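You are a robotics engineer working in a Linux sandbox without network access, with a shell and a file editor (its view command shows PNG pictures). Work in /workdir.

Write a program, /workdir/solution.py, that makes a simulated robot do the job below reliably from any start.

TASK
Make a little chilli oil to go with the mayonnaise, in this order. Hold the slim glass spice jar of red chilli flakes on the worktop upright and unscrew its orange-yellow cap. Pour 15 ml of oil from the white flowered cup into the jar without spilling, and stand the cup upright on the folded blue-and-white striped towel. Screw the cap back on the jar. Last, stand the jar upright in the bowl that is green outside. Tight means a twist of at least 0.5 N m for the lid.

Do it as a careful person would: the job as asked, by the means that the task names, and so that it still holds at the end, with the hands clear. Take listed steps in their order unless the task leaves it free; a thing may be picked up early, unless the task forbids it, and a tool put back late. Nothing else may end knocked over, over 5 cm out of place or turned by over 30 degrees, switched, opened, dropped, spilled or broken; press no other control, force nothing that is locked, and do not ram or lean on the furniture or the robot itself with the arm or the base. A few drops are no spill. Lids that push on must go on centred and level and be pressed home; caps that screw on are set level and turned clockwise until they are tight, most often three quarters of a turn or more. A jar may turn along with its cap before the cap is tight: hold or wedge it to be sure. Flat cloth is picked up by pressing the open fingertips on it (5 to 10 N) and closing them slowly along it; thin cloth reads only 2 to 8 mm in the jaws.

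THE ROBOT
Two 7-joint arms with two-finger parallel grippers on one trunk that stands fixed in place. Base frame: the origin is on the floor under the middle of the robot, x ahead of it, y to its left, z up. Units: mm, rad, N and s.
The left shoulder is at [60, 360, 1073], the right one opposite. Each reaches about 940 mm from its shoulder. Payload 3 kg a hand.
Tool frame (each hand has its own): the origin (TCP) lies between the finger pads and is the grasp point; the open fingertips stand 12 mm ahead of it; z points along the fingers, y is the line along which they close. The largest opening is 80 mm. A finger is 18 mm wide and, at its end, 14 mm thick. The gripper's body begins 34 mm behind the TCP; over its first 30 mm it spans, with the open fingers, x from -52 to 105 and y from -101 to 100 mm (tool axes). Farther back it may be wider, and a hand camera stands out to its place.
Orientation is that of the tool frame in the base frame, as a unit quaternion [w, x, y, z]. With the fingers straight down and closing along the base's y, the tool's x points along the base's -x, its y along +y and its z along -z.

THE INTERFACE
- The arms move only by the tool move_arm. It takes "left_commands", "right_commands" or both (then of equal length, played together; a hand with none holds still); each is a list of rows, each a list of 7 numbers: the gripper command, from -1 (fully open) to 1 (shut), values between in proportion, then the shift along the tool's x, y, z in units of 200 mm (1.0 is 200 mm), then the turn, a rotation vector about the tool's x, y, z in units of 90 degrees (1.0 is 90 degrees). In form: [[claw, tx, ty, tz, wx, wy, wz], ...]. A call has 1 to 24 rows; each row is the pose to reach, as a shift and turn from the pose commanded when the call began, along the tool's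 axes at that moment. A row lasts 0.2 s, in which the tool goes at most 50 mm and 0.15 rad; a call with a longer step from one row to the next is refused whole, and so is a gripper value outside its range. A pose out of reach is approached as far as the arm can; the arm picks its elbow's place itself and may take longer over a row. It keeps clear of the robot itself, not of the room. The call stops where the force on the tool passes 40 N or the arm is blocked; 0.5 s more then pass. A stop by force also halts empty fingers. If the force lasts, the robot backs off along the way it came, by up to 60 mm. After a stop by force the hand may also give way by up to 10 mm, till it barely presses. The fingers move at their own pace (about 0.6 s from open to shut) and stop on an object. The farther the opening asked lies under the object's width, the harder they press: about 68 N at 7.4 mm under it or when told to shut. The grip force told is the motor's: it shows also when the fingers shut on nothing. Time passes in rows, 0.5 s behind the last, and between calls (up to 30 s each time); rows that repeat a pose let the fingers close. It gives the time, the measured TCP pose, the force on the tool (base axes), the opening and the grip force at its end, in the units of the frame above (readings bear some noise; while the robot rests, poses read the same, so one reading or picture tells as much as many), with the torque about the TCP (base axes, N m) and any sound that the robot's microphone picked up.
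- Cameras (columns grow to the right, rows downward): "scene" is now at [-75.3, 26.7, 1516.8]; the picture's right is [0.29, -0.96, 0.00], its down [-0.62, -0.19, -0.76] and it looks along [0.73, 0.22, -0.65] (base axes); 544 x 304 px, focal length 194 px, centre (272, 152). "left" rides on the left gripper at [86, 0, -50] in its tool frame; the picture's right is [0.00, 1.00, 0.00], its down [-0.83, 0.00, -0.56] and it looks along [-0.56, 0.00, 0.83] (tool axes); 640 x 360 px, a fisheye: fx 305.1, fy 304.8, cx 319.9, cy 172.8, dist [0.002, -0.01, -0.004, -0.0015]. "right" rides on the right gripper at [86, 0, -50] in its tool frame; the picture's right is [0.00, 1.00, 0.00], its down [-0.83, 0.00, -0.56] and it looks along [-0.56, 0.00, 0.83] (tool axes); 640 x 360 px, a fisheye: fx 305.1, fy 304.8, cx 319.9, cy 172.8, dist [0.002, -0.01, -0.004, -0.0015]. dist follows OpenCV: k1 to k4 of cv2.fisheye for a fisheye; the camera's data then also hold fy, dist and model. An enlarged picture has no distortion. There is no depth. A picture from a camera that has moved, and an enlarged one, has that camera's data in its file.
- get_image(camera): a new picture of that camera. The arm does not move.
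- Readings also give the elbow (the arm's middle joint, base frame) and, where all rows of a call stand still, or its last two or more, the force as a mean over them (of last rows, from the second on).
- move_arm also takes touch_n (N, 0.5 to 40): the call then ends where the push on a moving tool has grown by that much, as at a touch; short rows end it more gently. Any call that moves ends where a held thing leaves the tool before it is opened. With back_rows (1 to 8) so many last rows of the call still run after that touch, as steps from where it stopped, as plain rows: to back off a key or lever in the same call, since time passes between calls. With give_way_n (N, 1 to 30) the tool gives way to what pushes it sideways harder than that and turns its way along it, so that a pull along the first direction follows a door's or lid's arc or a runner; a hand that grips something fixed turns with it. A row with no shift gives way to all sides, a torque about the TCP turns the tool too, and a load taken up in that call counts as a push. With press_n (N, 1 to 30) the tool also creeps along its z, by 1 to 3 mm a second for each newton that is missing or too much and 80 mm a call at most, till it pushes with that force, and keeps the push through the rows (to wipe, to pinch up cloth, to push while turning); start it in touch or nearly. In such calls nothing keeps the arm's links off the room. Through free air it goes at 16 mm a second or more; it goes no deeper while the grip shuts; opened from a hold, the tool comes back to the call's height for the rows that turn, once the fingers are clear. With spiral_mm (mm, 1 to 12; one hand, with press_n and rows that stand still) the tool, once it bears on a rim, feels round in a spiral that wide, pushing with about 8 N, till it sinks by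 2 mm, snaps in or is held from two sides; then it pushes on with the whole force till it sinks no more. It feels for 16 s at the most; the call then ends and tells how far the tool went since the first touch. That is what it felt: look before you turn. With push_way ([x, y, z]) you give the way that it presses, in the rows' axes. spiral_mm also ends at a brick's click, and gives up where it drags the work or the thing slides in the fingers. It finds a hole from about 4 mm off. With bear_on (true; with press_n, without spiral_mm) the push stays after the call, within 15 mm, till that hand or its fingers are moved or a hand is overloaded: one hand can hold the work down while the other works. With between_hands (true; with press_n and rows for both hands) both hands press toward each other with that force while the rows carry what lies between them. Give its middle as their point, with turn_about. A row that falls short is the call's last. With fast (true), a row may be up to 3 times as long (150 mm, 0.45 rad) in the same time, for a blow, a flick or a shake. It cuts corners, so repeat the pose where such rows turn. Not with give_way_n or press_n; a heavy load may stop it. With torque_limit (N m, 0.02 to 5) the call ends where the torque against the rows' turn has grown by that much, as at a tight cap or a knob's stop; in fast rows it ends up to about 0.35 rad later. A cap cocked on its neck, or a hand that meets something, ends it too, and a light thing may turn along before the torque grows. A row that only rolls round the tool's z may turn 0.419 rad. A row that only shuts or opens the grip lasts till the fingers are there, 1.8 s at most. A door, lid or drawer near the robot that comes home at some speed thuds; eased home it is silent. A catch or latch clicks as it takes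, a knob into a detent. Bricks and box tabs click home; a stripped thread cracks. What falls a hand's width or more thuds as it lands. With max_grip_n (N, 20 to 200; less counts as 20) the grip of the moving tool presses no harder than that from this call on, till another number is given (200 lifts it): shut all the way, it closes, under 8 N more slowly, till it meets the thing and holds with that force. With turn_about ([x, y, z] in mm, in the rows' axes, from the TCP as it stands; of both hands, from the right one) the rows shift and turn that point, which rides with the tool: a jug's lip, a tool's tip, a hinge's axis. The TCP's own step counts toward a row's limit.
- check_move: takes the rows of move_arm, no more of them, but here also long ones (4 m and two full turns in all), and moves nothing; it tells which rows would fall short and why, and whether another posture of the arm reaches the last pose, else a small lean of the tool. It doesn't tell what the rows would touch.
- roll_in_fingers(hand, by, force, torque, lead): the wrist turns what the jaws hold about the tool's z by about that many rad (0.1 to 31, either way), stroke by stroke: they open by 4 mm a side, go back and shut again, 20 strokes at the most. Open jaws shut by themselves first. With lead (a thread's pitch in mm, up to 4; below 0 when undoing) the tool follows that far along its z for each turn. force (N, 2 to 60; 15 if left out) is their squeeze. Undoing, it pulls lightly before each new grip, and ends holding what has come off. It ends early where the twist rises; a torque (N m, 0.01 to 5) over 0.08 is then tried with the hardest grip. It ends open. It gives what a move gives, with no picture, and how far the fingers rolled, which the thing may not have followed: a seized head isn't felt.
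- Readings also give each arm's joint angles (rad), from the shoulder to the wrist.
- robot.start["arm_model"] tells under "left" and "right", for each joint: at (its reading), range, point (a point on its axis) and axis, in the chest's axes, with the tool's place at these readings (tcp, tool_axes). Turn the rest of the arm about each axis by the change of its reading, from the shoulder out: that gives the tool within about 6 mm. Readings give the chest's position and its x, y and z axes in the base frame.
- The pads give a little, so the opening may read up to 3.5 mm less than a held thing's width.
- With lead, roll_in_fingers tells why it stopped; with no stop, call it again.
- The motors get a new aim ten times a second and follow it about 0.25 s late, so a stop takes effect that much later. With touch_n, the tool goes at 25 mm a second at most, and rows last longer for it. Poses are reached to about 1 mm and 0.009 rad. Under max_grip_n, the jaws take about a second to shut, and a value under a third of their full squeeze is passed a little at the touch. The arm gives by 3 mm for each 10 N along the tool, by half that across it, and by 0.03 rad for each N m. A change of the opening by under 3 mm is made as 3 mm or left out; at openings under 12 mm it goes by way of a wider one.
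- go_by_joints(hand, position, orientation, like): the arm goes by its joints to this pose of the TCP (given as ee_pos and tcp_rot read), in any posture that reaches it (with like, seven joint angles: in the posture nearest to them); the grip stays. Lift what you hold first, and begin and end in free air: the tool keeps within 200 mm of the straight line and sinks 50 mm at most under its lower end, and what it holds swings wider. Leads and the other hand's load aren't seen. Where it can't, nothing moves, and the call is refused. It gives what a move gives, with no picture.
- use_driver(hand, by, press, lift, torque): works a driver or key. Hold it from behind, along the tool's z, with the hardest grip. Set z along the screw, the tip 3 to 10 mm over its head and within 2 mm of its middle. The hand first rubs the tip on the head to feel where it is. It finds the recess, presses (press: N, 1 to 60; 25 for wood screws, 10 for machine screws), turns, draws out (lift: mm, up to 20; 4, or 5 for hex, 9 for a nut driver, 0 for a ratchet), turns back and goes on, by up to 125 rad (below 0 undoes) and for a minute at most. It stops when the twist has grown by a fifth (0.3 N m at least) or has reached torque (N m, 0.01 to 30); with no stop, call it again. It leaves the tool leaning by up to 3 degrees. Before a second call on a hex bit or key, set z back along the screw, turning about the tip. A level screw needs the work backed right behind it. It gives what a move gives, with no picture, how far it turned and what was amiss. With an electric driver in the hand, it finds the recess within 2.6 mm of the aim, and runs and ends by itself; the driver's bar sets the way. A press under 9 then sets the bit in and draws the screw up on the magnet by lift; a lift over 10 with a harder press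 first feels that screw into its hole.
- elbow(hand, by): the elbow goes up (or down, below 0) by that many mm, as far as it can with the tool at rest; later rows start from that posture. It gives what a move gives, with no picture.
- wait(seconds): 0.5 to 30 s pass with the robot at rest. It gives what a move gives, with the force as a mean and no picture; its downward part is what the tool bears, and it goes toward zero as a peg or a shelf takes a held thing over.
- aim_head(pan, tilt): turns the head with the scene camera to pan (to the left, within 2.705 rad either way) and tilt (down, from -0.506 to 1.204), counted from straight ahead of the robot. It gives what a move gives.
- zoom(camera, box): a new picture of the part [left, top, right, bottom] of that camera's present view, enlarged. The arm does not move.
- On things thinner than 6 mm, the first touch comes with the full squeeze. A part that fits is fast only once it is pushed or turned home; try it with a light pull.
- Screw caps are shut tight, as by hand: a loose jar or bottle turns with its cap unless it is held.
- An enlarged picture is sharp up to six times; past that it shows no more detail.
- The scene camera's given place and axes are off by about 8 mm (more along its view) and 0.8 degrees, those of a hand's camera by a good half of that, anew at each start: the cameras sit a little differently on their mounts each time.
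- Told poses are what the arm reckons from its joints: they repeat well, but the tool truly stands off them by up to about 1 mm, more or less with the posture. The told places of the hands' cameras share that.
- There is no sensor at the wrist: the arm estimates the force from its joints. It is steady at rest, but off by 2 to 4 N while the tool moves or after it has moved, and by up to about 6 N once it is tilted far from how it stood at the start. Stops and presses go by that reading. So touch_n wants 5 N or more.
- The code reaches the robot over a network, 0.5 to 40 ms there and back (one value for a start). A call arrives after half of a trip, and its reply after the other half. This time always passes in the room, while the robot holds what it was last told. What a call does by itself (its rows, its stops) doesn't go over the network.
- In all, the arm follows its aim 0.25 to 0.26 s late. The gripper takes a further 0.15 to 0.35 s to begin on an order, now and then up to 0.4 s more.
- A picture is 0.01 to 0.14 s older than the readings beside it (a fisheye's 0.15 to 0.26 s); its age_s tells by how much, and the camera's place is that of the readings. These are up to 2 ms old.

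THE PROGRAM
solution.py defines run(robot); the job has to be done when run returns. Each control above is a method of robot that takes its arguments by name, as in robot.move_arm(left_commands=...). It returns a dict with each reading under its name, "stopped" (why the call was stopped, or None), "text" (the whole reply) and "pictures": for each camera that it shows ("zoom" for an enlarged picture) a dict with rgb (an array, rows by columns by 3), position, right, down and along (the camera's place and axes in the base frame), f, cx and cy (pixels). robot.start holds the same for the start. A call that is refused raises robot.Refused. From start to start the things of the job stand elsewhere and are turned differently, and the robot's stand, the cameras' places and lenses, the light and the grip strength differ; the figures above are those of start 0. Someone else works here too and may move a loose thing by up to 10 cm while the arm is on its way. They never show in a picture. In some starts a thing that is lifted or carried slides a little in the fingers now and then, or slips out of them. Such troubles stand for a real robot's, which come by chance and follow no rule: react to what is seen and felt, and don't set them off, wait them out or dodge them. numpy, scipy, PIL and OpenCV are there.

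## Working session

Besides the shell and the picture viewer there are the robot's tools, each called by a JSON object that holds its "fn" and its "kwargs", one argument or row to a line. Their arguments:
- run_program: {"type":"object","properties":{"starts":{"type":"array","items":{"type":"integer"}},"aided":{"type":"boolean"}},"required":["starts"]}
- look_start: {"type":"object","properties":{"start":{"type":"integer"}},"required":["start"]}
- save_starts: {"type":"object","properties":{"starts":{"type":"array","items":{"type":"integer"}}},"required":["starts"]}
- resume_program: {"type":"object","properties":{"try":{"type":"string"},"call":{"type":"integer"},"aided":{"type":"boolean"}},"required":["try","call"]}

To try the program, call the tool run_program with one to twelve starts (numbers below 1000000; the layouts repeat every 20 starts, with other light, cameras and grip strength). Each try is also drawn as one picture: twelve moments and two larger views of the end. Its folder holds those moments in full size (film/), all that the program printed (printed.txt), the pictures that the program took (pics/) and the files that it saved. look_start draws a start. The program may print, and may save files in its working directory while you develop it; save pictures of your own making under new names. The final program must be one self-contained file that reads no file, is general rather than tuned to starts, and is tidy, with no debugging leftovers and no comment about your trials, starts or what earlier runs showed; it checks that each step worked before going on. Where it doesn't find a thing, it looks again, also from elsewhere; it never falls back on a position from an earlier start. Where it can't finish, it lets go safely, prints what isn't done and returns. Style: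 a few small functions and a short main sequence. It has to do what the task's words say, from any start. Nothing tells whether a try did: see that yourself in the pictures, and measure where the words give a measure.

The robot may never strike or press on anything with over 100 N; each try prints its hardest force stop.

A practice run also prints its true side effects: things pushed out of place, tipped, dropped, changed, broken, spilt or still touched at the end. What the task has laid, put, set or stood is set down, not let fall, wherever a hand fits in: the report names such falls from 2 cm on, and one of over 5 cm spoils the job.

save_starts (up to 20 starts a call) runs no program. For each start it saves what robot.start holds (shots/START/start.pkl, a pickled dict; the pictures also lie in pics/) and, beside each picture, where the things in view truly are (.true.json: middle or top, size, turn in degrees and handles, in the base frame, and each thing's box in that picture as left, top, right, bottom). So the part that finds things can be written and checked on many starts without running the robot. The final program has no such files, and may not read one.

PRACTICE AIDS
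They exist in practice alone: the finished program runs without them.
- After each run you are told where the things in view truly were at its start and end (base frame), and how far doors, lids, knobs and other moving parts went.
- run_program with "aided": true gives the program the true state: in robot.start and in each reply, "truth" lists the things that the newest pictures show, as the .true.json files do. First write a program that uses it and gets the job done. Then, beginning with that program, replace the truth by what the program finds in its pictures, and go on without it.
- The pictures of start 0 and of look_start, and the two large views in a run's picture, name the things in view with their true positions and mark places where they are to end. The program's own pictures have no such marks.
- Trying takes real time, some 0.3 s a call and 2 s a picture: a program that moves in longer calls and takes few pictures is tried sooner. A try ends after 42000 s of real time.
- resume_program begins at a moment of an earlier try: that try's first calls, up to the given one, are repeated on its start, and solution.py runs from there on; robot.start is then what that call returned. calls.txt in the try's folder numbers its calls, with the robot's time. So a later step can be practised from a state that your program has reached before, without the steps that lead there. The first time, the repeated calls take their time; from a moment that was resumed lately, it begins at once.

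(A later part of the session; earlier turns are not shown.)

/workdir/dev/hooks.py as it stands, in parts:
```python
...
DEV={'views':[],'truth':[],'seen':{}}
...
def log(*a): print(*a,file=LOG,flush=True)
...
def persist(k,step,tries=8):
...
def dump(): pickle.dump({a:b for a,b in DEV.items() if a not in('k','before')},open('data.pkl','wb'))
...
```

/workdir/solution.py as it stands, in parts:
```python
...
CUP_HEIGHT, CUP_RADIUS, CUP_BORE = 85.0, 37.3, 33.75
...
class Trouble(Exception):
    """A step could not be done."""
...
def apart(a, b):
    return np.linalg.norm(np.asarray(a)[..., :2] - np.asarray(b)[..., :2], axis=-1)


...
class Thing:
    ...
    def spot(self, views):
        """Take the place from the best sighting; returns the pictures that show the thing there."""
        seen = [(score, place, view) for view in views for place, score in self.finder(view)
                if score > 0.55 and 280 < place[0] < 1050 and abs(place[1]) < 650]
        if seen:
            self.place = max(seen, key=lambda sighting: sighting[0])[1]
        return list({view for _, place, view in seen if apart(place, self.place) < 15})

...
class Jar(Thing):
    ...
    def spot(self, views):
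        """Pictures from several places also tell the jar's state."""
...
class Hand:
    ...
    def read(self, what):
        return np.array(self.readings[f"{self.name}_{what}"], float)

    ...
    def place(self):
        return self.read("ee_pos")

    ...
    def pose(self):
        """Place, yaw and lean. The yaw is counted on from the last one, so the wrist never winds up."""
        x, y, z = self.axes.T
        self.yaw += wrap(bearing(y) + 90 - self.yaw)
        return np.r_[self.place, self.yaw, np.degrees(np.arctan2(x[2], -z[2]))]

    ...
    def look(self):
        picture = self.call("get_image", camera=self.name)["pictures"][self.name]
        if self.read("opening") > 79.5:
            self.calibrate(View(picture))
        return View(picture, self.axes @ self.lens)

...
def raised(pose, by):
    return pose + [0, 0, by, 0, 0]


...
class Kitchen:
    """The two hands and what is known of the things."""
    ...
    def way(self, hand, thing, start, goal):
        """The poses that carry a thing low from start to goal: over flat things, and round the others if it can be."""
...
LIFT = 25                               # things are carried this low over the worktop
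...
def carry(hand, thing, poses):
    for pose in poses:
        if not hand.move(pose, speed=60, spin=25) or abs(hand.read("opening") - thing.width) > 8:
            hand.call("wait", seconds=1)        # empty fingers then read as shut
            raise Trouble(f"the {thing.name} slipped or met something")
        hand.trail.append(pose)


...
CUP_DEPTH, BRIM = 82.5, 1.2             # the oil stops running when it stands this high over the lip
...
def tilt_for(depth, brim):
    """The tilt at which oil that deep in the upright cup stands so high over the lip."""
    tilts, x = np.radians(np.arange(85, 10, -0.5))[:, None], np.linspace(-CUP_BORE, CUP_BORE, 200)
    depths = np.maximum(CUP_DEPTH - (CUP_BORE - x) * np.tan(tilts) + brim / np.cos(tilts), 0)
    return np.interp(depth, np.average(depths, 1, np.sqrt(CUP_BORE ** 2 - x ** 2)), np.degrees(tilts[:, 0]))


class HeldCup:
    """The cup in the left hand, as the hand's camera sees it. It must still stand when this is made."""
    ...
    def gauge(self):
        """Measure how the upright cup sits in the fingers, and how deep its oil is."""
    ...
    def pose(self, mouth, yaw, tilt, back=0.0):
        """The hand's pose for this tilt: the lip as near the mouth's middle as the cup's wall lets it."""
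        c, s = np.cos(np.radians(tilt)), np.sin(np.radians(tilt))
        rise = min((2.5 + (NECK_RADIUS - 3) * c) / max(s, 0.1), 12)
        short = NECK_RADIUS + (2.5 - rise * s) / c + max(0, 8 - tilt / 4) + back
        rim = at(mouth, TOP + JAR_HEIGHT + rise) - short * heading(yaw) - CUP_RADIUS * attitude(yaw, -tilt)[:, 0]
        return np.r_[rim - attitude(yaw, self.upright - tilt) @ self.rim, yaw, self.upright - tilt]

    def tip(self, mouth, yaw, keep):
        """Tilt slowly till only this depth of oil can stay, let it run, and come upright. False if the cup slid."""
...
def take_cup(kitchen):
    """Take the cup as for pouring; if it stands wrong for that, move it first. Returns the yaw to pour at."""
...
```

```bash
cd /workdir && ls -ld --time-style=full-iso runs/05[3-9]_* | awk '{print $6,substr($7,1,8),$9}' | sort | tail -32; ls -l --time-style=full-iso solution.py; cat > /tmp/g3.py <<'E'
exec(open('/workdir/dev/ld.py').read())
import re
rows=[]
def keep_for(t,brim):
    x=np.linspace(-CUP_BORE,CUP_BORE,200); t=np.radians(t)
    return np.average(np.maximum(CUP_DEPTH-(CUP_BORE-x)*np.tan(t)+brim/np.cos(t),0),weights=np.sqrt(CUP_BORE**2-x**2))
for f in sorted(glob.glob('/workdir/runs/0[2-5]*/log.txt')):
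    g=None; low=None; n=0
    for l in open(f):
        m=re.search(r'gauge depth ([\d.]+) upright ([\d.]+)',l)
        if m:
            d,u=map(float,m.groups())
            if g and low is not None: rows.append((f.split('/')[-2],n,g[0],g[1]-low[0],d,low[1],low[2])); n+=1
            g=(d,u); low=None; continue
        if 'tip' in l and ' l ' in l and "'seconds': 5" in l:
            p=np.array(re.search(r'\[([^\]]+)\]',l).group(1).split(),float); low=(p[4],p[3],float(l.split()[0]))
for r in sorted(rows,key=lambda r:r[3]): print(r[0],r[1],'d0 %.2f tilt %.2f after %.2f model %.2f resid %.2f yaw %.0f'%(r[2],r[3],r[4],keep_for(r[3],1.2),r[4]-keep_for(r[3],1.2),r[5]))
pickle.dump(rows,open('/tmp/rows.pkl','wb'))
E
python3 /tmp/g3.py
```

```text
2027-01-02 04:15:32 runs/053_start1209
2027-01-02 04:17:27 runs/053_start4514
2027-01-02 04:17:33 runs/053_start3412
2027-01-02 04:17:47 runs/053_start5617
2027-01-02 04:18:20 runs/053_start6719
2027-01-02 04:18:33 runs/053_start2311
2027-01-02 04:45:36 runs/054_start4514
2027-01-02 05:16:26 runs/055_start4514
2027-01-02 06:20:07 runs/056_start4514
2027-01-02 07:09:47 runs/057_start4514
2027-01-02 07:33:34 runs/058_start189
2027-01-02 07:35:14 runs/058_start197
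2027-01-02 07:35:30 runs/058_start194
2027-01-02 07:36:43 runs/058_start204
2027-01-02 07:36:59 runs/058_start199
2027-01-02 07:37:36 runs/058_start192
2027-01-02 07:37:54 runs/058_start191
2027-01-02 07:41:32 runs/058_start200
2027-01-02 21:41:09 runs/059_start81341
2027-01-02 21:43:17 runs/059_start68793
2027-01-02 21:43:50 runs/059_start79015
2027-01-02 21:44:02 runs/059_start46348
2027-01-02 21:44:30 runs/059_start35126
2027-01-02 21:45:24 runs/059_start70120
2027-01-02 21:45:25 runs/059_start57570
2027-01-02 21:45:30 runs/059_start80236
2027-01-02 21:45:35 runs/059_start13783
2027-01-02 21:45:47 runs/059_start92562
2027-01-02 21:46:06 runs/059_start24905
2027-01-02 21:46:58 runs/059_start91458
-rw-r--r-- 1 agent agent 55263 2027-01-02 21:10:42.966291273 +0000 solution.py
024_start118 0 d0 24.16 tilt 65.55 after 22.04 model 21.86 resid 0.18 yaw 235
052_start185 0 d0 26.46 tilt 65.55 after 22.07 model 21.86 resid 0.21 yaw 235
025_start123 0 d0 26.40 tilt 65.71 after 21.53 model 21.66 resid -0.13 yaw 234
023_start104 0 d0 26.47 tilt 65.84 after 21.25 model 21.49 resid -0.24 yaw 235
022_start9 0 d0 26.49 tilt 65.86 after 21.62 model 21.47 resid 0.15 yaw 235
031_start120 0 d0 25.96 tilt 65.90 after 20.76 model 21.42 resid -0.66 yaw 235
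052_start182 0 d0 25.88 tilt 65.96 after 21.67 model 21.34 resid 0.33 yaw 235
024_start119 0 d0 26.12 tilt 66.05 after 21.13 model 21.23 resid -0.10 yaw 235
035_start172 0 d0 25.70 tilt 66.26 after 20.83 model 20.96 resid -0.13 yaw 235
052_start186 0 d0 25.43 tilt 66.33 after 20.99 model 20.88 resid 0.11 yaw 60
035_start167 0 d0 25.82 tilt 66.36 after 20.48 model 20.84 resid -0.36 yaw 236
025_start126 0 d0 25.51 tilt 66.42 after 20.01 model 20.76 resid -0.75 yaw 60
035_start171 0 d0 24.67 tilt 66.46 after 20.82 model 20.71 resid 0.11 yaw 235
041_start188 0 d0 25.54 tilt 66.46 after 20.55 model 20.71 resid -0.16 yaw 60
034_start178 0 d0 25.12 tilt 66.49 after 20.26 model 20.68 resid -0.42 yaw 234
025_start133 0 d0 25.26 tilt 66.55 after 20.28 model 20.60 resid -0.32 yaw 235
052_start180 0 d0 25.02 tilt 66.75 after 20.68 model 20.35 resid 0.33 yaw 235
024_start110 0 d0 24.70 tilt 66.80 after 20.29 model 20.29 resid 0.00 yaw 60
035_start174 0 d0 24.87 tilt 66.80 after 20.52 model 20.29 resid 0.23 yaw 235
058_start194 0 d0 24.85 tilt 66.83 after 20.29 model 20.25 resid 0.04 yaw 235
023_start110 0 d0 24.92 tilt 66.90 after 20.09 model 20.17 resid -0.08 yaw 235
058_start191 0 d0 24.56 tilt 67.02 after 19.87 model 20.02 resid -0.15 yaw 235
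034_start168 0 d0 24.40 tilt 67.03 after 19.71 model 20.00 resid -0.29 yaw 60
052_start183 0 d0 24.97 tilt 67.03 after 19.72 model 20.00 resid -0.28 yaw 235
034_start160 0 d0 24.90 tilt 67.15 after 19.65 model 19.86 resid -0.21 yaw 235
034_start166 0 d0 24.33 tilt 67.15 after 20.18 model 19.86 resid 0.32 yaw 60
035_start175 0 d0 23.93 tilt 67.18 after 20.24 model 19.82 resid 0.42 yaw 60
058_start189 0 d0 24.45 tilt 67.19 after 19.88 model 19.81 resid 0.07 yaw 235
034_start161 0 d0 23.88 tilt 67.24 after 19.60 model 19.75 resid -0.15 yaw 235
022_start7 0 d0 24.54 tilt 67.27 after 19.58 model 19.71 resid -0.13 yaw 235
023_start106 0 d0 24.28 tilt 67.31 after 19.29 model 19.66 resid -0.37 yaw 60
024_start115 0 d0 23.88 tilt 67.67 after 18.56 model 19.22 resid -0.66 yaw 60
025_start134 0 d0 24.16 tilt 67.72 after 19.84 model 19.16 resid 0.68 yaw 235
041_start193 0 d0 23.35 tilt 67.73 after 19.77 model 19.15 resid 0.62 yaw 235
041_start190 0 d0 23.60 tilt 67.87 after 18.59 model 18.98 resid -0.39 yaw 60
035_start170 0 d0 23.48 tilt 68.08 after 18.83 model 18.72 resid 0.11 yaw 60
041_start193 1 d0 19.77 tilt 68.09 after 19.22 model 18.71 resid 0.51 yaw 235
034_start163 0 d0 23.55 tilt 68.19 after 18.94 model 18.59 resid 0.35 yaw 235
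058_start199 0 d0 23.17 tilt 68.20 after 18.73 model 18.58 resid 0.15 yaw 235
031_start140 0 d0 23.30 tilt 68.22 after 18.41 model 18.55 resid -0.14 yaw 235
034_start165 0 d0 23.02 tilt 68.23 after 18.05 model 18.54 resid -0.49 yaw 235
041_start198 0 d0 23.10 tilt 68.29 after 18.69 model 18.47 resid 0.22 yaw 235
031_start151 0 d0 23.34 tilt 68.30 after 18.48 model 18.46 resid 0.02 yaw 235
035_start173 0 d0 22.90 tilt 68.38 after 18.87 model 18.36 resid 0.51 yaw 235
024_start114 0 d0 19.74 tilt 68.41 after 18.48 model 18.33 resid 0.15 yaw 235
058_start200 0 d0 22.71 tilt 68.54 after 18.69 model 18.17 resid 0.52 yaw 235
041_start184 0 d0 22.83 tilt 68.60 after 18.01 model 18.10 resid -0.09 yaw 235
035_start176 0 d0 22.41 tilt 68.62 after 17.84 model 18.08 resid -0.24 yaw 60
031_start149 0 d0 23.13 tilt 68.64 after 18.05 model 18.05 resid -0.00 yaw 235
025_start112 0 d0 22.33 tilt 68.68 after 18.01 model 18.01 resid 0.00 yaw 235
041_start195 0 d0 22.56 tilt 68.74 after 18.03 model 17.93 resid 0.10 yaw 60
052_start187 0 d0 22.94 tilt 68.76 after 17.86 model 17.91 resid -0.05 yaw 235
031_start144 0 d0 22.74 tilt 68.83 after 17.58 model 17.83 resid -0.25 yaw 235
024_start112 0 d0 22.62 tilt 68.93 after 18.27 model 17.71 resid 0.56 yaw 235
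058_start200 1 d0 18.69 tilt 68.96 after 18.01 model 17.67 resid 0.34 yaw 235
022_start17 0 d0 22.65 tilt 69.09 after 17.48 model 17.52 resid -0.04 yaw 235
024_start102 0 d0 21.93 tilt 69.22 after 17.08 model 17.37 resid -0.29 yaw 235
035_start179 0 d0 22.29 tilt 69.27 after 17.63 model 17.31 resid 0.32 yaw 235
022_start1 0 d0 22.00 tilt 69.31 after 17.40 model 17.26 resid 0.14 yaw 235
025_start136 0 d0 21.77 tilt 69.46 after 17.39 model 17.09 resid 0.30 yaw 60
025_start102 0 d0 21.95 tilt 69.55 after 16.78 model 16.98 resid -0.20 yaw 235
031_start147 0 d0 21.67 tilt 69.59 after 17.24 model 16.94 resid 0.30 yaw 235
031_start100 0 d0 21.30 tilt 69.77 after 16.91 model 16.73 resid 0.18 yaw 235
034_start169 0 d0 21.30 tilt 69.78 after 16.92 model 16.72 resid 0.20 yaw 235
022_start13 0 d0 21.57 tilt 69.92 after 16.88 model 16.56 resid 0.32 yaw 235
023_start103 0 d0 21.57 tilt 70.01 after 16.82 model 16.45 resid 0.37 yaw 235
041_start196 0 d0 20.99 tilt 70.28 after 16.34 model 16.14 resid 0.20 yaw 60
023_start105 0 d0 20.84 tilt 70.34 after 16.68 model 16.07 resid 0.61 yaw 235
035_start177 0 d0 20.84 tilt 70.35 after 16.47 model 16.06 resid 0.41 yaw 235
031_start142 0 d0 21.05 tilt 70.42 after 16.21 model 15.98 resid 0.23 yaw 235
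054_start4514 0 d0 20.73 tilt 70.51 after 15.42 model 15.88 resid -0.46 yaw 235
025_start125 0 d0 20.71 tilt 70.53 after 16.17 model 15.86 resid 0.31 yaw 235
025_start128 0 d0 20.61 tilt 70.55 after 16.17 model 15.84 resid 0.33 yaw 60
041_start181 0 d0 20.66 tilt 70.69 after 15.89 model 15.68 resid 0.21 yaw 235
058_start204 0 d0 20.01 tilt 70.97 after 15.40 model 15.36 resid 0.04 yaw 235
058_start192 0 d0 20.02 tilt 71.19 after 15.21 model 15.12 resid 0.09 yaw 235
035_start162 0 d0 19.91 tilt 71.29 after 15.66 model 15.00 resid 0.66 yaw 235
024_start111 0 d0 19.56 tilt 71.33 after 15.50 model 14.96 resid 0.54 yaw 235
031_start157 0 d0 19.46 tilt 71.52 after 15.18 model 14.75 resid 0.43 yaw 235
023_start108 0 d0 19.37 tilt 71.56 after 14.87 model 14.70 resid 0.17 yaw 60
024_start116 1 d0 15.51 tilt 71.79 after 15.15 model 14.45 resid 0.70 yaw 60
024_start116 0 d0 18.37 tilt 71.80 after 15.51 model 14.44 resid 1.07 yaw 60
058_start197 0 d0 19.15 tilt 71.81 after 14.87 model 14.43 resid 0.44 yaw 235
```

```bash
cd /workdir && cat dev/build.sh && cat > dev/t_topup.py <<'E'

# ================= top-up experiment
def pour_oil(kitchen):
    hand, cup, jar = kitchen.left, kitchen.cup, kitchen.jar
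    yaw = take_cup(kitchen)
    held = HeldCup(hand, cup.place)
    start, beside = raised(hand.pose, LIFT), held.pose(jar.place, yaw, 0, back=50)
    carry(hand, cup, [start, *kitchen.way(hand, cup, start, beside)])
    rng=np.random.default_rng(int(abs(jar.place[0])*100))
    out=DEV.setdefault('out',[])
    held.gauge()
    while len(out)<6:
        x=3.7 if not out else rng.choice([0.4,0.7,1.0,1.3])
        carry(hand, cup, [held.pose(jar.place, yaw, 0, back=15)])
        before = jar.place
        if not jar.spot([hand.look()]) or apart(jar.place, before) > 10:
            raise Trouble("the jar is not where it was")
        d=held.depth
        ok=held.tip(jar.place, yaw, d-x)
        held.gauge()
        out.append(1); log('TOPUP',ok,x,d,held.depth,tilt_for(d-x,BRIM))
    carry(hand, cup, [held.pose(jar.place, yaw, 0, back=50)])

def run(robot):
    kitchen = Kitchen(robot)
    steps = [Kitchen.survey, open_jar, pour_oil, stand_cup_on_towel]
    while steps and persist(kitchen, steps[0]):
        steps.pop(0)
    print(len(steps), DEV.get('depths'))
E
bash dev/build.sh dev/hooks.py dev/t_topup.py && tail -5 solution.py && python3 -c "import ast;ast.parse(open('/workdir/solution.py').read())"
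```

```text
#!/bin/bash
# usage: dev/build.sh [extra files...]  -> solution.py
cd /workdir; cat src/[0-9]*.py "$@" > solution.py; python3 -m py_compile solution.py
    kitchen = Kitchen(robot)
    steps = [Kitchen.survey, open_jar, pour_oil, stand_cup_on_towel]
    while steps and persist(kitchen, steps[0]):
        steps.pop(0)
    print(len(steps), DEV.get('depths'))
```

{"fn": "run_program", "kwargs": {
  "starts": [205,206,207,208,209,210,211,212,213,215],
  "aided": true
}}

```text
start 205: the program ran to its end; ended at 595 s after 348 calls; force stops 0; side effects: none; picture: runs/060_start205/film.png
truly, at the start (base frame, mm): chilli flakes jar middle [753.0, 126.0, 950.0], turned -148.0 degrees; flowered cup middle [680.0, -116.0, 943.0], turned -129.0 degrees; folded tea towel middle [705.0, 342.0, 908.0], turned 130.0 degrees; dip bowl top [662.0, -327.0, 908.0], turned 99.0 degrees; green bowl middle [662.0, -327.0, 934.0], turned 99.0 degrees; lid middle [753.0, 126.0, 994.0], turned -148.0 degrees; blender on key middle [951.0, -352.0, 1227.0], slid to -0.0 (shut 0.0, open 2.0); blender turbo key middle [945.0, -354.0, 1203.0], slid to -0.0 (shut 0.0, open 2.0); speed dial middle [982.0, -341.0, 1269.0], turned to 0.0 degrees (shut 0.0, open 160.0); stick blender middle [969.0, -346.0, 1171.0], turned -70.0 degrees
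truly, at the end (base frame, mm): chilli flakes jar middle [561.0, 100.0, 950.0], turned -157.0 degrees; flowered cup middle [706.0, 347.0, 959.0], turned -24.0 degrees; folded tea towel middle [705.0, 342.0, 908.0], turned 130.0 degrees; dip bowl top [662.0, -327.0, 908.0], turned 99.0 degrees; green bowl middle [662.0, -327.0, 934.0], turned 99.0 degrees
truly, parts that move: blender on key slides from 0 (shut) to 2 (open) mm: -0 at the start, -0 to -0 on the way, -0 at the end; blender turbo key slides from 0 (shut) to 2 (open) mm: -0 at the start, -0 to -0 on the way, -0 at the end; speed dial turns from 0 (shut) to 160 (open) degrees: 0 at the start, 0 to 0 on the way, 0 at the end; kitchen scale tare button slides from 0 (shut) to 2 (open) mm: -0 at the start, -0 to -0 on the way, -0 at the end; socket switch turns from -9 (shut) to 9 (open) degrees: 9 at the start, 9 to 9 on the way, 9 at the end; kettle switch turns from 0 (shut) to 14 (open) degrees: 0 at the start, 0 to 0 on the way, 0 at the end; top drawer slides from 0 (shut) to 475 (open) mm: 0 at the start, 0 to 0 on the way, 0 at the end; second drawer slides from 0 (shut) to 475 (open) mm: 0 at the start, 0 to 0 on the way, 0 at the end
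0 [21.83, 21.78, 17.99, 16.79, 15.71, 15.23, 15.09, 14.17]

start 206: the program ran to its end; ended at 642 s after 371 calls; force stops 0; side effects: none; picture: runs/060_start206/film.png
truly, at the start (base frame, mm): chilli flakes jar middle [695.0, -64.0, 950.0], turned -23.0 degrees; flowered cup middle [534.0, -206.0, 943.0], turned 160.0 degrees; folded tea towel middle [480.0, 304.0, 908.0], turned 26.0 degrees; dip bowl top [529.0, -480.0, 908.0], turned -107.0 degrees; lid middle [695.0, -64.0, 994.0], turned -23.0 degrees; blender on key middle [851.0, -502.0, 1227.0], slid to -0.0 (shut 0.0, open 2.0)
truly, at the end (base frame, mm): chilli flakes jar middle [518.0, 40.0, 950.0], turned -8.0 degrees; flowered cup middle [491.0, 293.0, 959.0], turned -125.0 degrees; folded tea towel middle [480.0, 304.0, 908.0], turned 26.0 degrees; dip bowl top [529.0, -480.0, 908.0], turned -107.0 degrees; green bowl middle [529.0, -480.0, 934.0], turned -107.0 degrees
truly, parts that move: blender on key slides from 0 (shut) to 2 (open) mm: -0 at the start, -0 to -0 on the way, -0 at the end; blender turbo key slides from 0 (shut) to 2 (open) mm: -0 at the start, -0 to -0 on the way, -0 at the end; kitchen scale tare button slides from 0 (shut) to 2 (open) mm: -0 at the start, -0 to -0 on the way, -0 at the end; socket switch turns from -9 (shut) to 9 (open) degrees: 9 at the start, 9 to 9 on the way, 9 at the end; kettle switch turns from 0 (shut) to 14 (open) degrees: 0 at the start, 0 to 0 on the way, 0 at the end; top drawer slides from 0 (shut) to 475 (open) mm: 0 at the start, 0 to 0 on the way, 0 at the end; second drawer slides from 0 (shut) to 475 (open) mm: 0 at the start, 0 to 0 on the way, 0 at the end
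pour_oil: the jar is not where it was
0 [21.3, 21.3, 17.74, 16.96, 15.67, 14.56, 13.86, 14.39, 14.38, 12.67]

start 207: the program ran to its end; ended at 552 s after 550 calls; force stops 0; side effects: none; picture: runs/060_start207/film.png
truly, at the start (base frame, mm): chilli flakes jar middle [698.0, 226.0, 950.0], turned 44.0 degrees; flowered cup middle [516.0, 15.0, 943.0], turned -1.0 degrees; folded tea towel middle [488.0, 344.0, 908.0], turned -14.0 degrees; dip bowl top [488.0, -365.0, 908.0], turned -141.0 degrees; blender turbo key middle [795.0, -354.0, 1203.0], slid to -0.0 (shut 0.0, open 2.0); speed dial middle [832.0, -341.0, 1269.0], turned to 0.0 degrees (shut 0.0, open 160.0); stick blender middle [819.0, -346.0, 1171.0], turned -70.0 degrees; blender shaft middle [770.0, -363.0, 1000.0], turned -70.0 degrees; lid middle [698.0, 226.0, 994.0], turned 44.0 degrees; blending beaker middle [743.0, -373.0, 977.0], turned -90.0 degrees; green bowl middle [488.0, -365.0, 934.0], turned -141.0 degrees
truly, at the end (base frame, mm): chilli flakes jar middle [661.0, -78.0, 950.0], turned 25.0 degrees; flowered cup middle [493.0, 348.0, 959.0], turned -1.0 degrees; folded tea towel middle [488.0, 344.0, 908.0], turned -14.0 degrees; dip bowl top [488.0, -365.0, 908.0], turned -141.0 degrees; green bowl middle [488.0, -365.0, 934.0], turned -141.0 degrees; stick blender middle [819.0, -346.0, 1171.0], turned -70.0 degrees; blender shaft middle [770.0, -363.0, 1000.0], turned -70.0 degrees; blending beaker middle [743.0, -373.0, 977.0], turned -90.0 degrees; speed dial middle [832.0, -341.0, 1269.0], turned to 0.0 degrees (shut 0.0, open 160.0); lid middle [662.0, -218.0, 909.0], turned 43.0 degrees
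truly, parts that move: blender turbo key slides from 0 (shut) to 2 (open) mm: -0 at the start, -0 to -0 on the way, -0 at the end; speed dial turns from 0 (shut) to 160 (open) degrees: 0 at the start, 0 to 0 on the way, 0 at the end; kitchen scale tare button slides from 0 (shut) to 2 (open) mm: -0 at the start, -0 to -0 on the way, -0 at the end; socket switch turns from -9 (shut) to 9 (open) degrees: 9 at the start, 9 to 9 on the way, 9 at the end; kettle switch turns from 0 (shut) to 14 (open) degrees: 0 at the start, 0 to 0 on the way, 0 at the end; kettle lid turns from 0 (shut) to 82 (open) degrees: -0 at the start, -0 to -0 on the way, -0 at the end; top drawer slides from 0 (shut) to 475 (open) mm: 0 at the start, 0 to 0 on the way, 0 at the end; second drawer slides from 0 (shut) to 475 (open) mm: 0 at the start, 0 to 0 on the way, 0 at the end
0 [22.31, 21.67, 17.9, 17.36, 16.92, 16.45, 16.32, 15.4]

start 208: the program ran to its end; ended at 568 s after 368 calls; force stops 0; side effects: none; picture: runs/060_start208/film.png
truly, at the start (base frame, mm): chilli flakes jar middle [775.0, 89.0, 950.0], turned 32.0 degrees; flowered cup middle [732.0, -129.0, 943.0], turned 172.0 degrees; folded tea towel middle [638.0, 394.0, 908.0], turned -8.0 degrees; dip bowl top [621.0, -418.0, 908.0], turned -179.0 degrees; green bowl middle [621.0, -418.0, 934.0], turned -179.0 degrees; lid middle [775.0, 89.0, 994.0], turned 32.0 degrees
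truly, at the end (base frame, mm): chilli flakes jar middle [559.0, 42.0, 950.0], turned 20.0 degrees; flowered cup middle [640.0, 380.0, 959.0], turned -155.0 degrees; folded tea towel middle [638.0, 394.0, 908.0], turned -8.0 degrees; dip bowl top [621.0, -418.0, 908.0], turned -179.0 degrees; green bowl middle [621.0, -418.0, 934.0], turned -179.0 degrees
truly, parts that move: kitchen scale tare button slides from 0 (shut) to 2 (open) mm: -0 at the start, -0 to -0 on the way, -0 at the end; kettle switch turns from 0 (shut) to 14 (open) degrees: 0 at the start, 0 to 0 on the way, 0 at the end; socket switch turns from -9 (shut) to 9 (open) degrees: 9 at the start, 9 to 9 on the way, 9 at the end; top drawer slides from 0 (shut) to 475 (open) mm: 0 at the start, 0 to 0 on the way, 0 at the end; second drawer slides from 0 (shut) to 475 (open) mm: 0 at the start, 0 to 0 on the way, 0 at the end; blender turbo key slides from 0 (shut) to 2 (open) mm: -0 at the start, -0 to -0 on the way, -0 at the end; blender on key slides from 0 (shut) to 2 (open) mm: -0 at the start, -0 to -0 on the way, -0 at the end; speed dial turns from 0 (shut) to 160 (open) degrees: 0 at the start, 0 to 0 on the way, 0 at the end
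0 [21.35, 21.38, 17.65, 17.22, 16.3, 15.98, 15.88, 14.84]

start 209: the program ran to its end; ended at 522 s after 295 calls; force stops 0; side effects: none; picture: runs/060_start209/film.png
truly, at the start (base frame, mm): chilli flakes jar middle [671.0, 88.0, 950.0], turned -118.0 degrees; flowered cup middle [462.0, 12.0, 943.0], turned 30.0 degrees; folded tea towel middle [449.0, 365.0, 908.0], turned 150.0 degrees; dip bowl top [461.0, -377.0, 908.0], turned 50.0 degrees; lid middle [671.0, 88.0, 994.0], turned -118.0 degrees; blender on key middle [801.0, -352.0, 1227.0], slid to -0.0 (shut 0.0, open 2.0); blender turbo key middle [795.0, -354.0, 1203.0], slid to -0.0 (shut 0.0, open 2.0); speed dial middle [832.0, -341.0, 1269.0], turned to 0.0 degrees (shut 0.0, open 160.0); stick blender middle [819.0, -346.0, 1171.0], turned -70.0 degrees
truly, at the end (base frame, mm): chilli flakes jar middle [677.0, 89.0, 950.0], turned -119.0 degrees; flowered cup middle [450.0, 372.0, 959.0], turned 16.0 degrees; folded tea towel middle [449.0, 365.0, 908.0], turned 150.0 degrees; dip bowl top [461.0, -377.0, 908.0], turned 50.0 degrees; green bowl middle [461.0, -377.0, 934.0], turned 50.0 degrees; blender turbo key middle [795.0, -354.0, 1203.0], slid to -0.0 (shut 0.0, open 2.0); blender on key middle [801.0, -352.0, 1227.0], slid to -0.0 (shut 0.0, open 2.0); stick blender middle [819.0, -346.0, 1171.0], turned -70.0 degrees; blender shaft middle [770.0, -363.0, 1000.0], turned -70.0 degrees; blending beaker middle [743.0, -373.0, 977.0], turned -90.0 degrees; speed dial middle [832.0, -341.0, 1269.0], turned to 0.0 degrees (shut 0.0, open 160.0)
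truly, parts that move: blender on key slides from 0 (shut) to 2 (open) mm: -0 at the start, -0 to -0 on the way, -0 at the end; blender turbo key slides from 0 (shut) to 2 (open) mm: -0 at the start, -0 to -0 on the way, -0 at the end; speed dial turns from 0 (shut) to 160 (open) degrees: 0 at the start, 0 to 0 on the way, 0 at the end; kitchen scale tare button slides from 0 (shut) to 2 (open) mm: -0 at the start, -0 to -0 on the way, -0 at the end; socket switch turns from -9 (shut) to 9 (open) degrees: 9 at the start, 9 to 9 on the way, 9 at the end; kettle switch turns from 0 (shut) to 14 (open) degrees: 0 at the start, 0 to 0 on the way, 0 at the end; kettle lid turns from 0 (shut) to 82 (open) degrees: -0 at the start, -0 to -0 on the way, -0 at the end; top drawer slides from 0 (shut) to 475 (open) mm: 0 at the start, 0 to 0 on the way, 0 at the end
0 [22.45, 22.1, 18.03, 17.84, 16.46, 15.5, 14.71, 13.85]

start 210: the program ran to its end; ended at 563 s after 318 calls; force stops 0; side effects: none; picture: runs/060_start210/film.png
truly, at the start (base frame, mm): chilli flakes jar middle [673.0, 235.0, 950.0], turned 124.0 degrees; flowered cup middle [533.0, -26.0, 943.0], turned -163.0 degrees; folded tea towel middle [565.0, 415.0, 908.0], turned 161.0 degrees; dip bowl top [470.0, -429.0, 908.0], turned -124.0 degrees; lid middle [673.0, 235.0, 994.0], turned 124.0 degrees; blender on key middle [801.0, -352.0, 1227.0], slid to -0.0 (shut 0.0, open 2.0); blender turbo key middle [795.0, -354.0, 1203.0], slid to -0.0 (shut 0.0, open 2.0); speed dial middle [832.0, -341.0, 1269.0], turned to 0.0 degrees (shut 0.0, open 160.0); stick blender middle [819.0, -346.0, 1171.0], turned -70.0 degrees; blender shaft middle [770.0, -363.0, 1000.0], turned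 -70.0 degrees
truly, at the end (base frame, mm): chilli flakes jar middle [479.0, 201.0, 950.0], turned 115.0 degrees; flowered cup middle [566.0, 398.0, 959.0], turned -176.0 degrees; folded tea towel middle [565.0, 415.0, 908.0], turned 161.0 degrees; dip bowl top [470.0, -429.0, 908.0], turned -124.0 degrees; green bowl middle [470.0, -429.0, 934.0], turned -124.0 degrees; stick blender middle [819.0, -346.0, 1171.0], turned -70.0 degrees; blender shaft middle [770.0, -363.0, 1000.0], turned -70.0 degrees; blending beaker middle [743.0, -373.0, 977.0], turned -90.0 degrees; speed dial middle [832.0, -341.0, 1269.0], turned to 0.0 degrees (shut 0.0, open 160.0); lid middle [401.0, 80.0, 909.0], turned 131.0 degrees
truly, parts that move: blender on key slides from 0 (shut) to 2 (open) mm: -0 at the start, -0 to -0 on the way, -0 at the end; blender turbo key slides from 0 (shut) to 2 (open) mm: -0 at the start, -0 to -0 on the way, -0 at the end; speed dial turns from 0 (shut) to 160 (open) degrees: 0 at the start, 0 to 0 on the way, 0 at the end; kitchen scale tare button slides from 0 (shut) to 2 (open) mm: -0 at the start, -0 to -0 on the way, -0 at the end; socket switch turns from -9 (shut) to 9 (open) degrees: 9 at the start, 9 to 9 on the way, 9 at the end; kettle switch turns from 0 (shut) to 14 (open) degrees: 0 at the start, 0 to 0 on the way, 0 at the end; kettle lid turns from 0 (shut) to 82 (open) degrees: -0 at the start, -0 to -0 on the way, -0 at the end; top drawer slides from 0 (shut) to 475 (open) mm: 0 at the start, 0 to 0 on the way, 0 at the end
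0 [23.51, 23.51, 19.76, 19.4, 18.7, 17.63, 16.96, 16.37]

start 211: the program ran to its end; ended at 583 s after 346 calls; force stops 0; side effects: none; picture: runs/060_start211/film.png
truly, at the start (base frame, mm): chilli flakes jar middle [699.0, 275.0, 950.0], turned -132.0 degrees; flowered cup middle [547.0, 114.0, 943.0], turned -77.0 degrees; folded tea towel middle [498.0, 491.0, 908.0], turned -43.0 degrees; dip bowl top [552.0, -242.0, 908.0], turned 160.0 degrees; lid middle [699.0, 275.0, 994.0], turned -132.0 degrees; green bowl middle [552.0, -242.0, 934.0], turned 160.0 degrees
truly, at the end (base frame, mm): chilli flakes jar middle [539.0, 40.0, 950.0], turned -160.0 degrees; flowered cup middle [507.0, 501.0, 959.0], turned -24.0 degrees; folded tea towel middle [498.0, 491.0, 908.0], turned -43.0 degrees; dip bowl top [552.0, -242.0, 908.0], turned 160.0 degrees; green bowl middle [552.0, -242.0, 934.0], turned 160.0 degrees
truly, parts that move: blender turbo key slides from 0 (shut) to 2 (open) mm: -0 at the start, -0 to -0 on the way, -0 at the end; blender on key slides from 0 (shut) to 2 (open) mm: -0 at the start, -0 to -0 on the way, -0 at the end; speed dial turns from 0 (shut) to 160 (open) degrees: 0 at the start, 0 to 0 on the way, 0 at the end; kitchen scale tare button slides from 0 (shut) to 2 (open) mm: -0 at the start, -0 to -0 on the way, -0 at the end; top drawer slides from 0 (shut) to 475 (open) mm: 0 at the start, 0 to 0 on the way, 0 at the end; socket switch turns from -9 (shut) to 9 (open) degrees: 9 at the start, 9 to 9 on the way, 9 at the end; kettle switch turns from 0 (shut) to 14 (open) degrees: 0 at the start, 0 to 0 on the way, 0 at the end; kettle lid turns from 0 (shut) to 82 (open) degrees: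 -0 at the start, -0 to -0 on the way, -0 at the end
0 [25.12, 25.11, 21.22, 20.25, 19.6, 18.55, 17.29, 16.6]

start 212: the program ran to its end; ended at 486 s after 296 calls; force stops 0; side effects: none; picture: runs/060_start212/film.png
truly, at the start (base frame, mm): chilli flakes jar middle [775.0, 26.0, 950.0], turned 65.0 degrees; flowered cup middle [741.0, -227.0, 943.0], turned -96.0 degrees; folded tea towel middle [736.0, 216.0, 908.0], turned -126.0 degrees; dip bowl top [619.0, -419.0, 908.0], turned -56.0 degrees
truly, at the end (base frame, mm): chilli flakes jar middle [775.0, 26.0, 950.0], turned 65.0 degrees; flowered cup middle [741.0, -227.0, 943.0], turned -96.0 degrees; folded tea towel middle [736.0, 216.0, 908.0], turned -126.0 degrees; dip bowl top [619.0, -419.0, 908.0], turned -56.0 degrees; green bowl middle [619.0, -419.0, 934.0], turned -56.0 degrees
truly, parts that move: kitchen scale tare button slides from 0 (shut) to 2 (open) mm: -0 at the start, -0 to -0 on the way, -0 at the end
survey: the cup is nowhere to be seen
survey: the cup is nowhere to be seen
survey: the cup is nowhere to be seen
survey: the cup is nowhere to be seen
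survey: the cup is nowhere to be seen
survey: the cup is nowhere to be seen
survey: the cup is nowhere to be seen
survey: the cup is nowhere to be seen
t 486 depths None
4 None

start 213: the program ran to its end; ended at 538 s after 299 calls; force stops 0; side effects: none; picture: runs/060_start213/film.png
truly, at the start (base frame, mm): chilli flakes jar middle [665.0, 194.0, 950.0], turned 58.0 degrees; flowered cup middle [538.0, -17.0, 943.0], turned -69.0 degrees; folded tea towel middle [458.0, 157.0, 908.0], turned -73.0 degrees; dip bowl top [484.0, -341.0, 908.0], turned 44.0 degrees; blender on key middle [801.0, -352.0, 1227.0], slid to -0.0 (shut 0.0, open 2.0); blender turbo key middle [795.0, -354.0, 1203.0], slid to -0.0 (shut 0.0, open 2.0); stick blender middle [819.0, -346.0, 1171.0], turned -70.0 degrees; lid middle [665.0, 194.0, 994.0], turned 58.0 degrees; blender shaft middle [770.0, -363.0, 1000.0], turned -70.0 degrees; green bowl middle [484.0, -341.0, 934.0], turned 44.0 degrees; blending beaker middle [743.0, -373.0, 977.0], turned -90.0 degrees
truly, at the end (base frame, mm): chilli flakes jar middle [665.0, 193.0, 950.0], turned 60.0 degrees; flowered cup middle [469.0, 166.0, 959.0], turned -39.0 degrees; folded tea towel middle [458.0, 157.0, 908.0], turned -73.0 degrees; dip bowl top [484.0, -341.0, 908.0], turned 44.0 degrees; green bowl middle [484.0, -341.0, 934.0], turned 44.0 degrees; stick blender middle [819.0, -346.0, 1171.0], turned -70.0 degrees; blender shaft middle [770.0, -363.0, 1000.0], turned -70.0 degrees; blending beaker middle [743.0, -373.0, 977.0], turned -90.0 degrees; speed dial middle [832.0, -341.0, 1269.0], turned to 0.0 degrees (shut 0.0, open 160.0)
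truly, parts that move: blender on key slides from 0 (shut) to 2 (open) mm: -0 at the start, -0 to -0 on the way, -0 at the end; blender turbo key slides from 0 (shut) to 2 (open) mm: -0 at the start, -0 to -0 on the way, -0 at the end; kitchen scale tare button slides from 0 (shut) to 2 (open) mm: -0 at the start, -0 to -0 on the way, -0 at the end; socket switch turns from -9 (shut) to 9 (open) degrees: 9 at the start, 9 to 9 on the way, 9 at the end; kettle switch turns from 0 (shut) to 14 (open) degrees: 0 at the start, 0 to 0 on the way, 0 at the end; kettle lid turns from 0 (shut) to 82 (open) degrees: -0 at the start, -0 to -0 on the way, -0 at the end; speed dial turns from 0 (shut) to 160 (open) degrees: 0 at the start, 0 to 0 on the way, 0 at the end; top drawer slides from 0 (shut) to 475 (open) mm: 0 at the start, 0 to 0 on the way, 0 at the end
0 [20.41, 20.48, 17.08, 16.23, 15.32, 14.71, 14.0, 13.32]

start 215: the program ran to its end; ended at 903 s after 1012 calls; force stops 0; side effects: none; picture: runs/060_start215/film.png
truly, at the start (base frame, mm): chilli flakes jar middle [591.0, 145.0, 950.0], turned -175.0 degrees; flowered cup middle [422.0, 34.0, 943.0], turned 94.0 degrees; folded tea towel middle [532.0, 314.0, 908.0], turned 178.0 degrees; dip bowl top [412.0, -346.0, 908.0], turned -24.0 degrees; blender on key middle [751.0, -402.0, 1227.0], slid to -0.0 (shut 0.0, open 2.0); speed dial middle [782.0, -391.0, 1269.0], turned to 0.0 degrees (shut 0.0, open 160.0); blender turbo key middle [745.0, -404.0, 1203.0], slid to -0.0 (shut 0.0, open 2.0); lid middle [591.0, 145.0, 994.0], turned -175.0 degrees; stick blender middle [769.0, -396.0, 1171.0], turned -70.0 degrees; blender shaft middle [720.0, -413.0, 1000.0], turned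 -70.0 degrees; green bowl middle [412.0, -346.0, 934.0], turned -24.0 degrees
truly, at the end (base frame, mm): chilli flakes jar middle [595.0, -22.0, 950.0], turned 173.0 degrees; flowered cup middle [522.0, 318.0, 959.0], turned 43.0 degrees; folded tea towel middle [532.0, 314.0, 908.0], turned 178.0 degrees; dip bowl top [412.0, -346.0, 908.0], turned -24.0 degrees; green bowl middle [412.0, -346.0, 934.0], turned -24.0 degrees; stick blender middle [769.0, -396.0, 1171.0], turned -70.0 degrees; blender shaft middle [720.0, -413.0, 1000.0], turned -70.0 degrees; speed dial middle [782.0, -391.0, 1269.0], turned to 0.0 degrees (shut 0.0, open 160.0); blending beaker middle [693.0, -423.0, 977.0], turned -90.0 degrees; lid middle [601.0, -160.0, 909.0], turned -164.0 degrees
truly, parts that move: blender on key slides from 0 (shut) to 2 (open) mm: -0 at the start, -0 to -0 on the way, -0 at the end; speed dial turns from 0 (shut) to 160 (open) degrees: 0 at the start, 0 to 0 on the way, 0 at the end; blender turbo key slides from 0 (shut) to 2 (open) mm: -0 at the start, -0 to -0 on the way, -0 at the end; kitchen scale tare button slides from 0 (shut) to 2 (open) mm: -0 at the start, -0 to -0 on the way, -0 at the end; socket switch turns from -9 (shut) to 9 (open) degrees: 9 at the start, 9 to 9 on the way, 9 at the end; kettle lid turns from 0 (shut) to 82 (open) degrees: -0 at the start, -0 to -0 on the way, -0 at the end; kettle switch turns from 0 (shut) to 14 (open) degrees: 0 at the start, 0 to 0 on the way, 0 at the end; top drawer slides from 0 (shut) to 475 (open) mm: 0 at the start, 0 to 0 on the way, 0 at the end
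pour_oil: the cup slipped or met something
pour_oil: the cup slipped or met something
pour_oil: the cup slipped or met something
pour_oil: the cup slipped or met something
pour_oil: the cup slipped or met something
0 [25.83, 25.83, 25.86, 25.83, 25.84, 25.9, 25.44, 25.02, 23.65, 22.43, 21.05, 19.74, 20.18]
```

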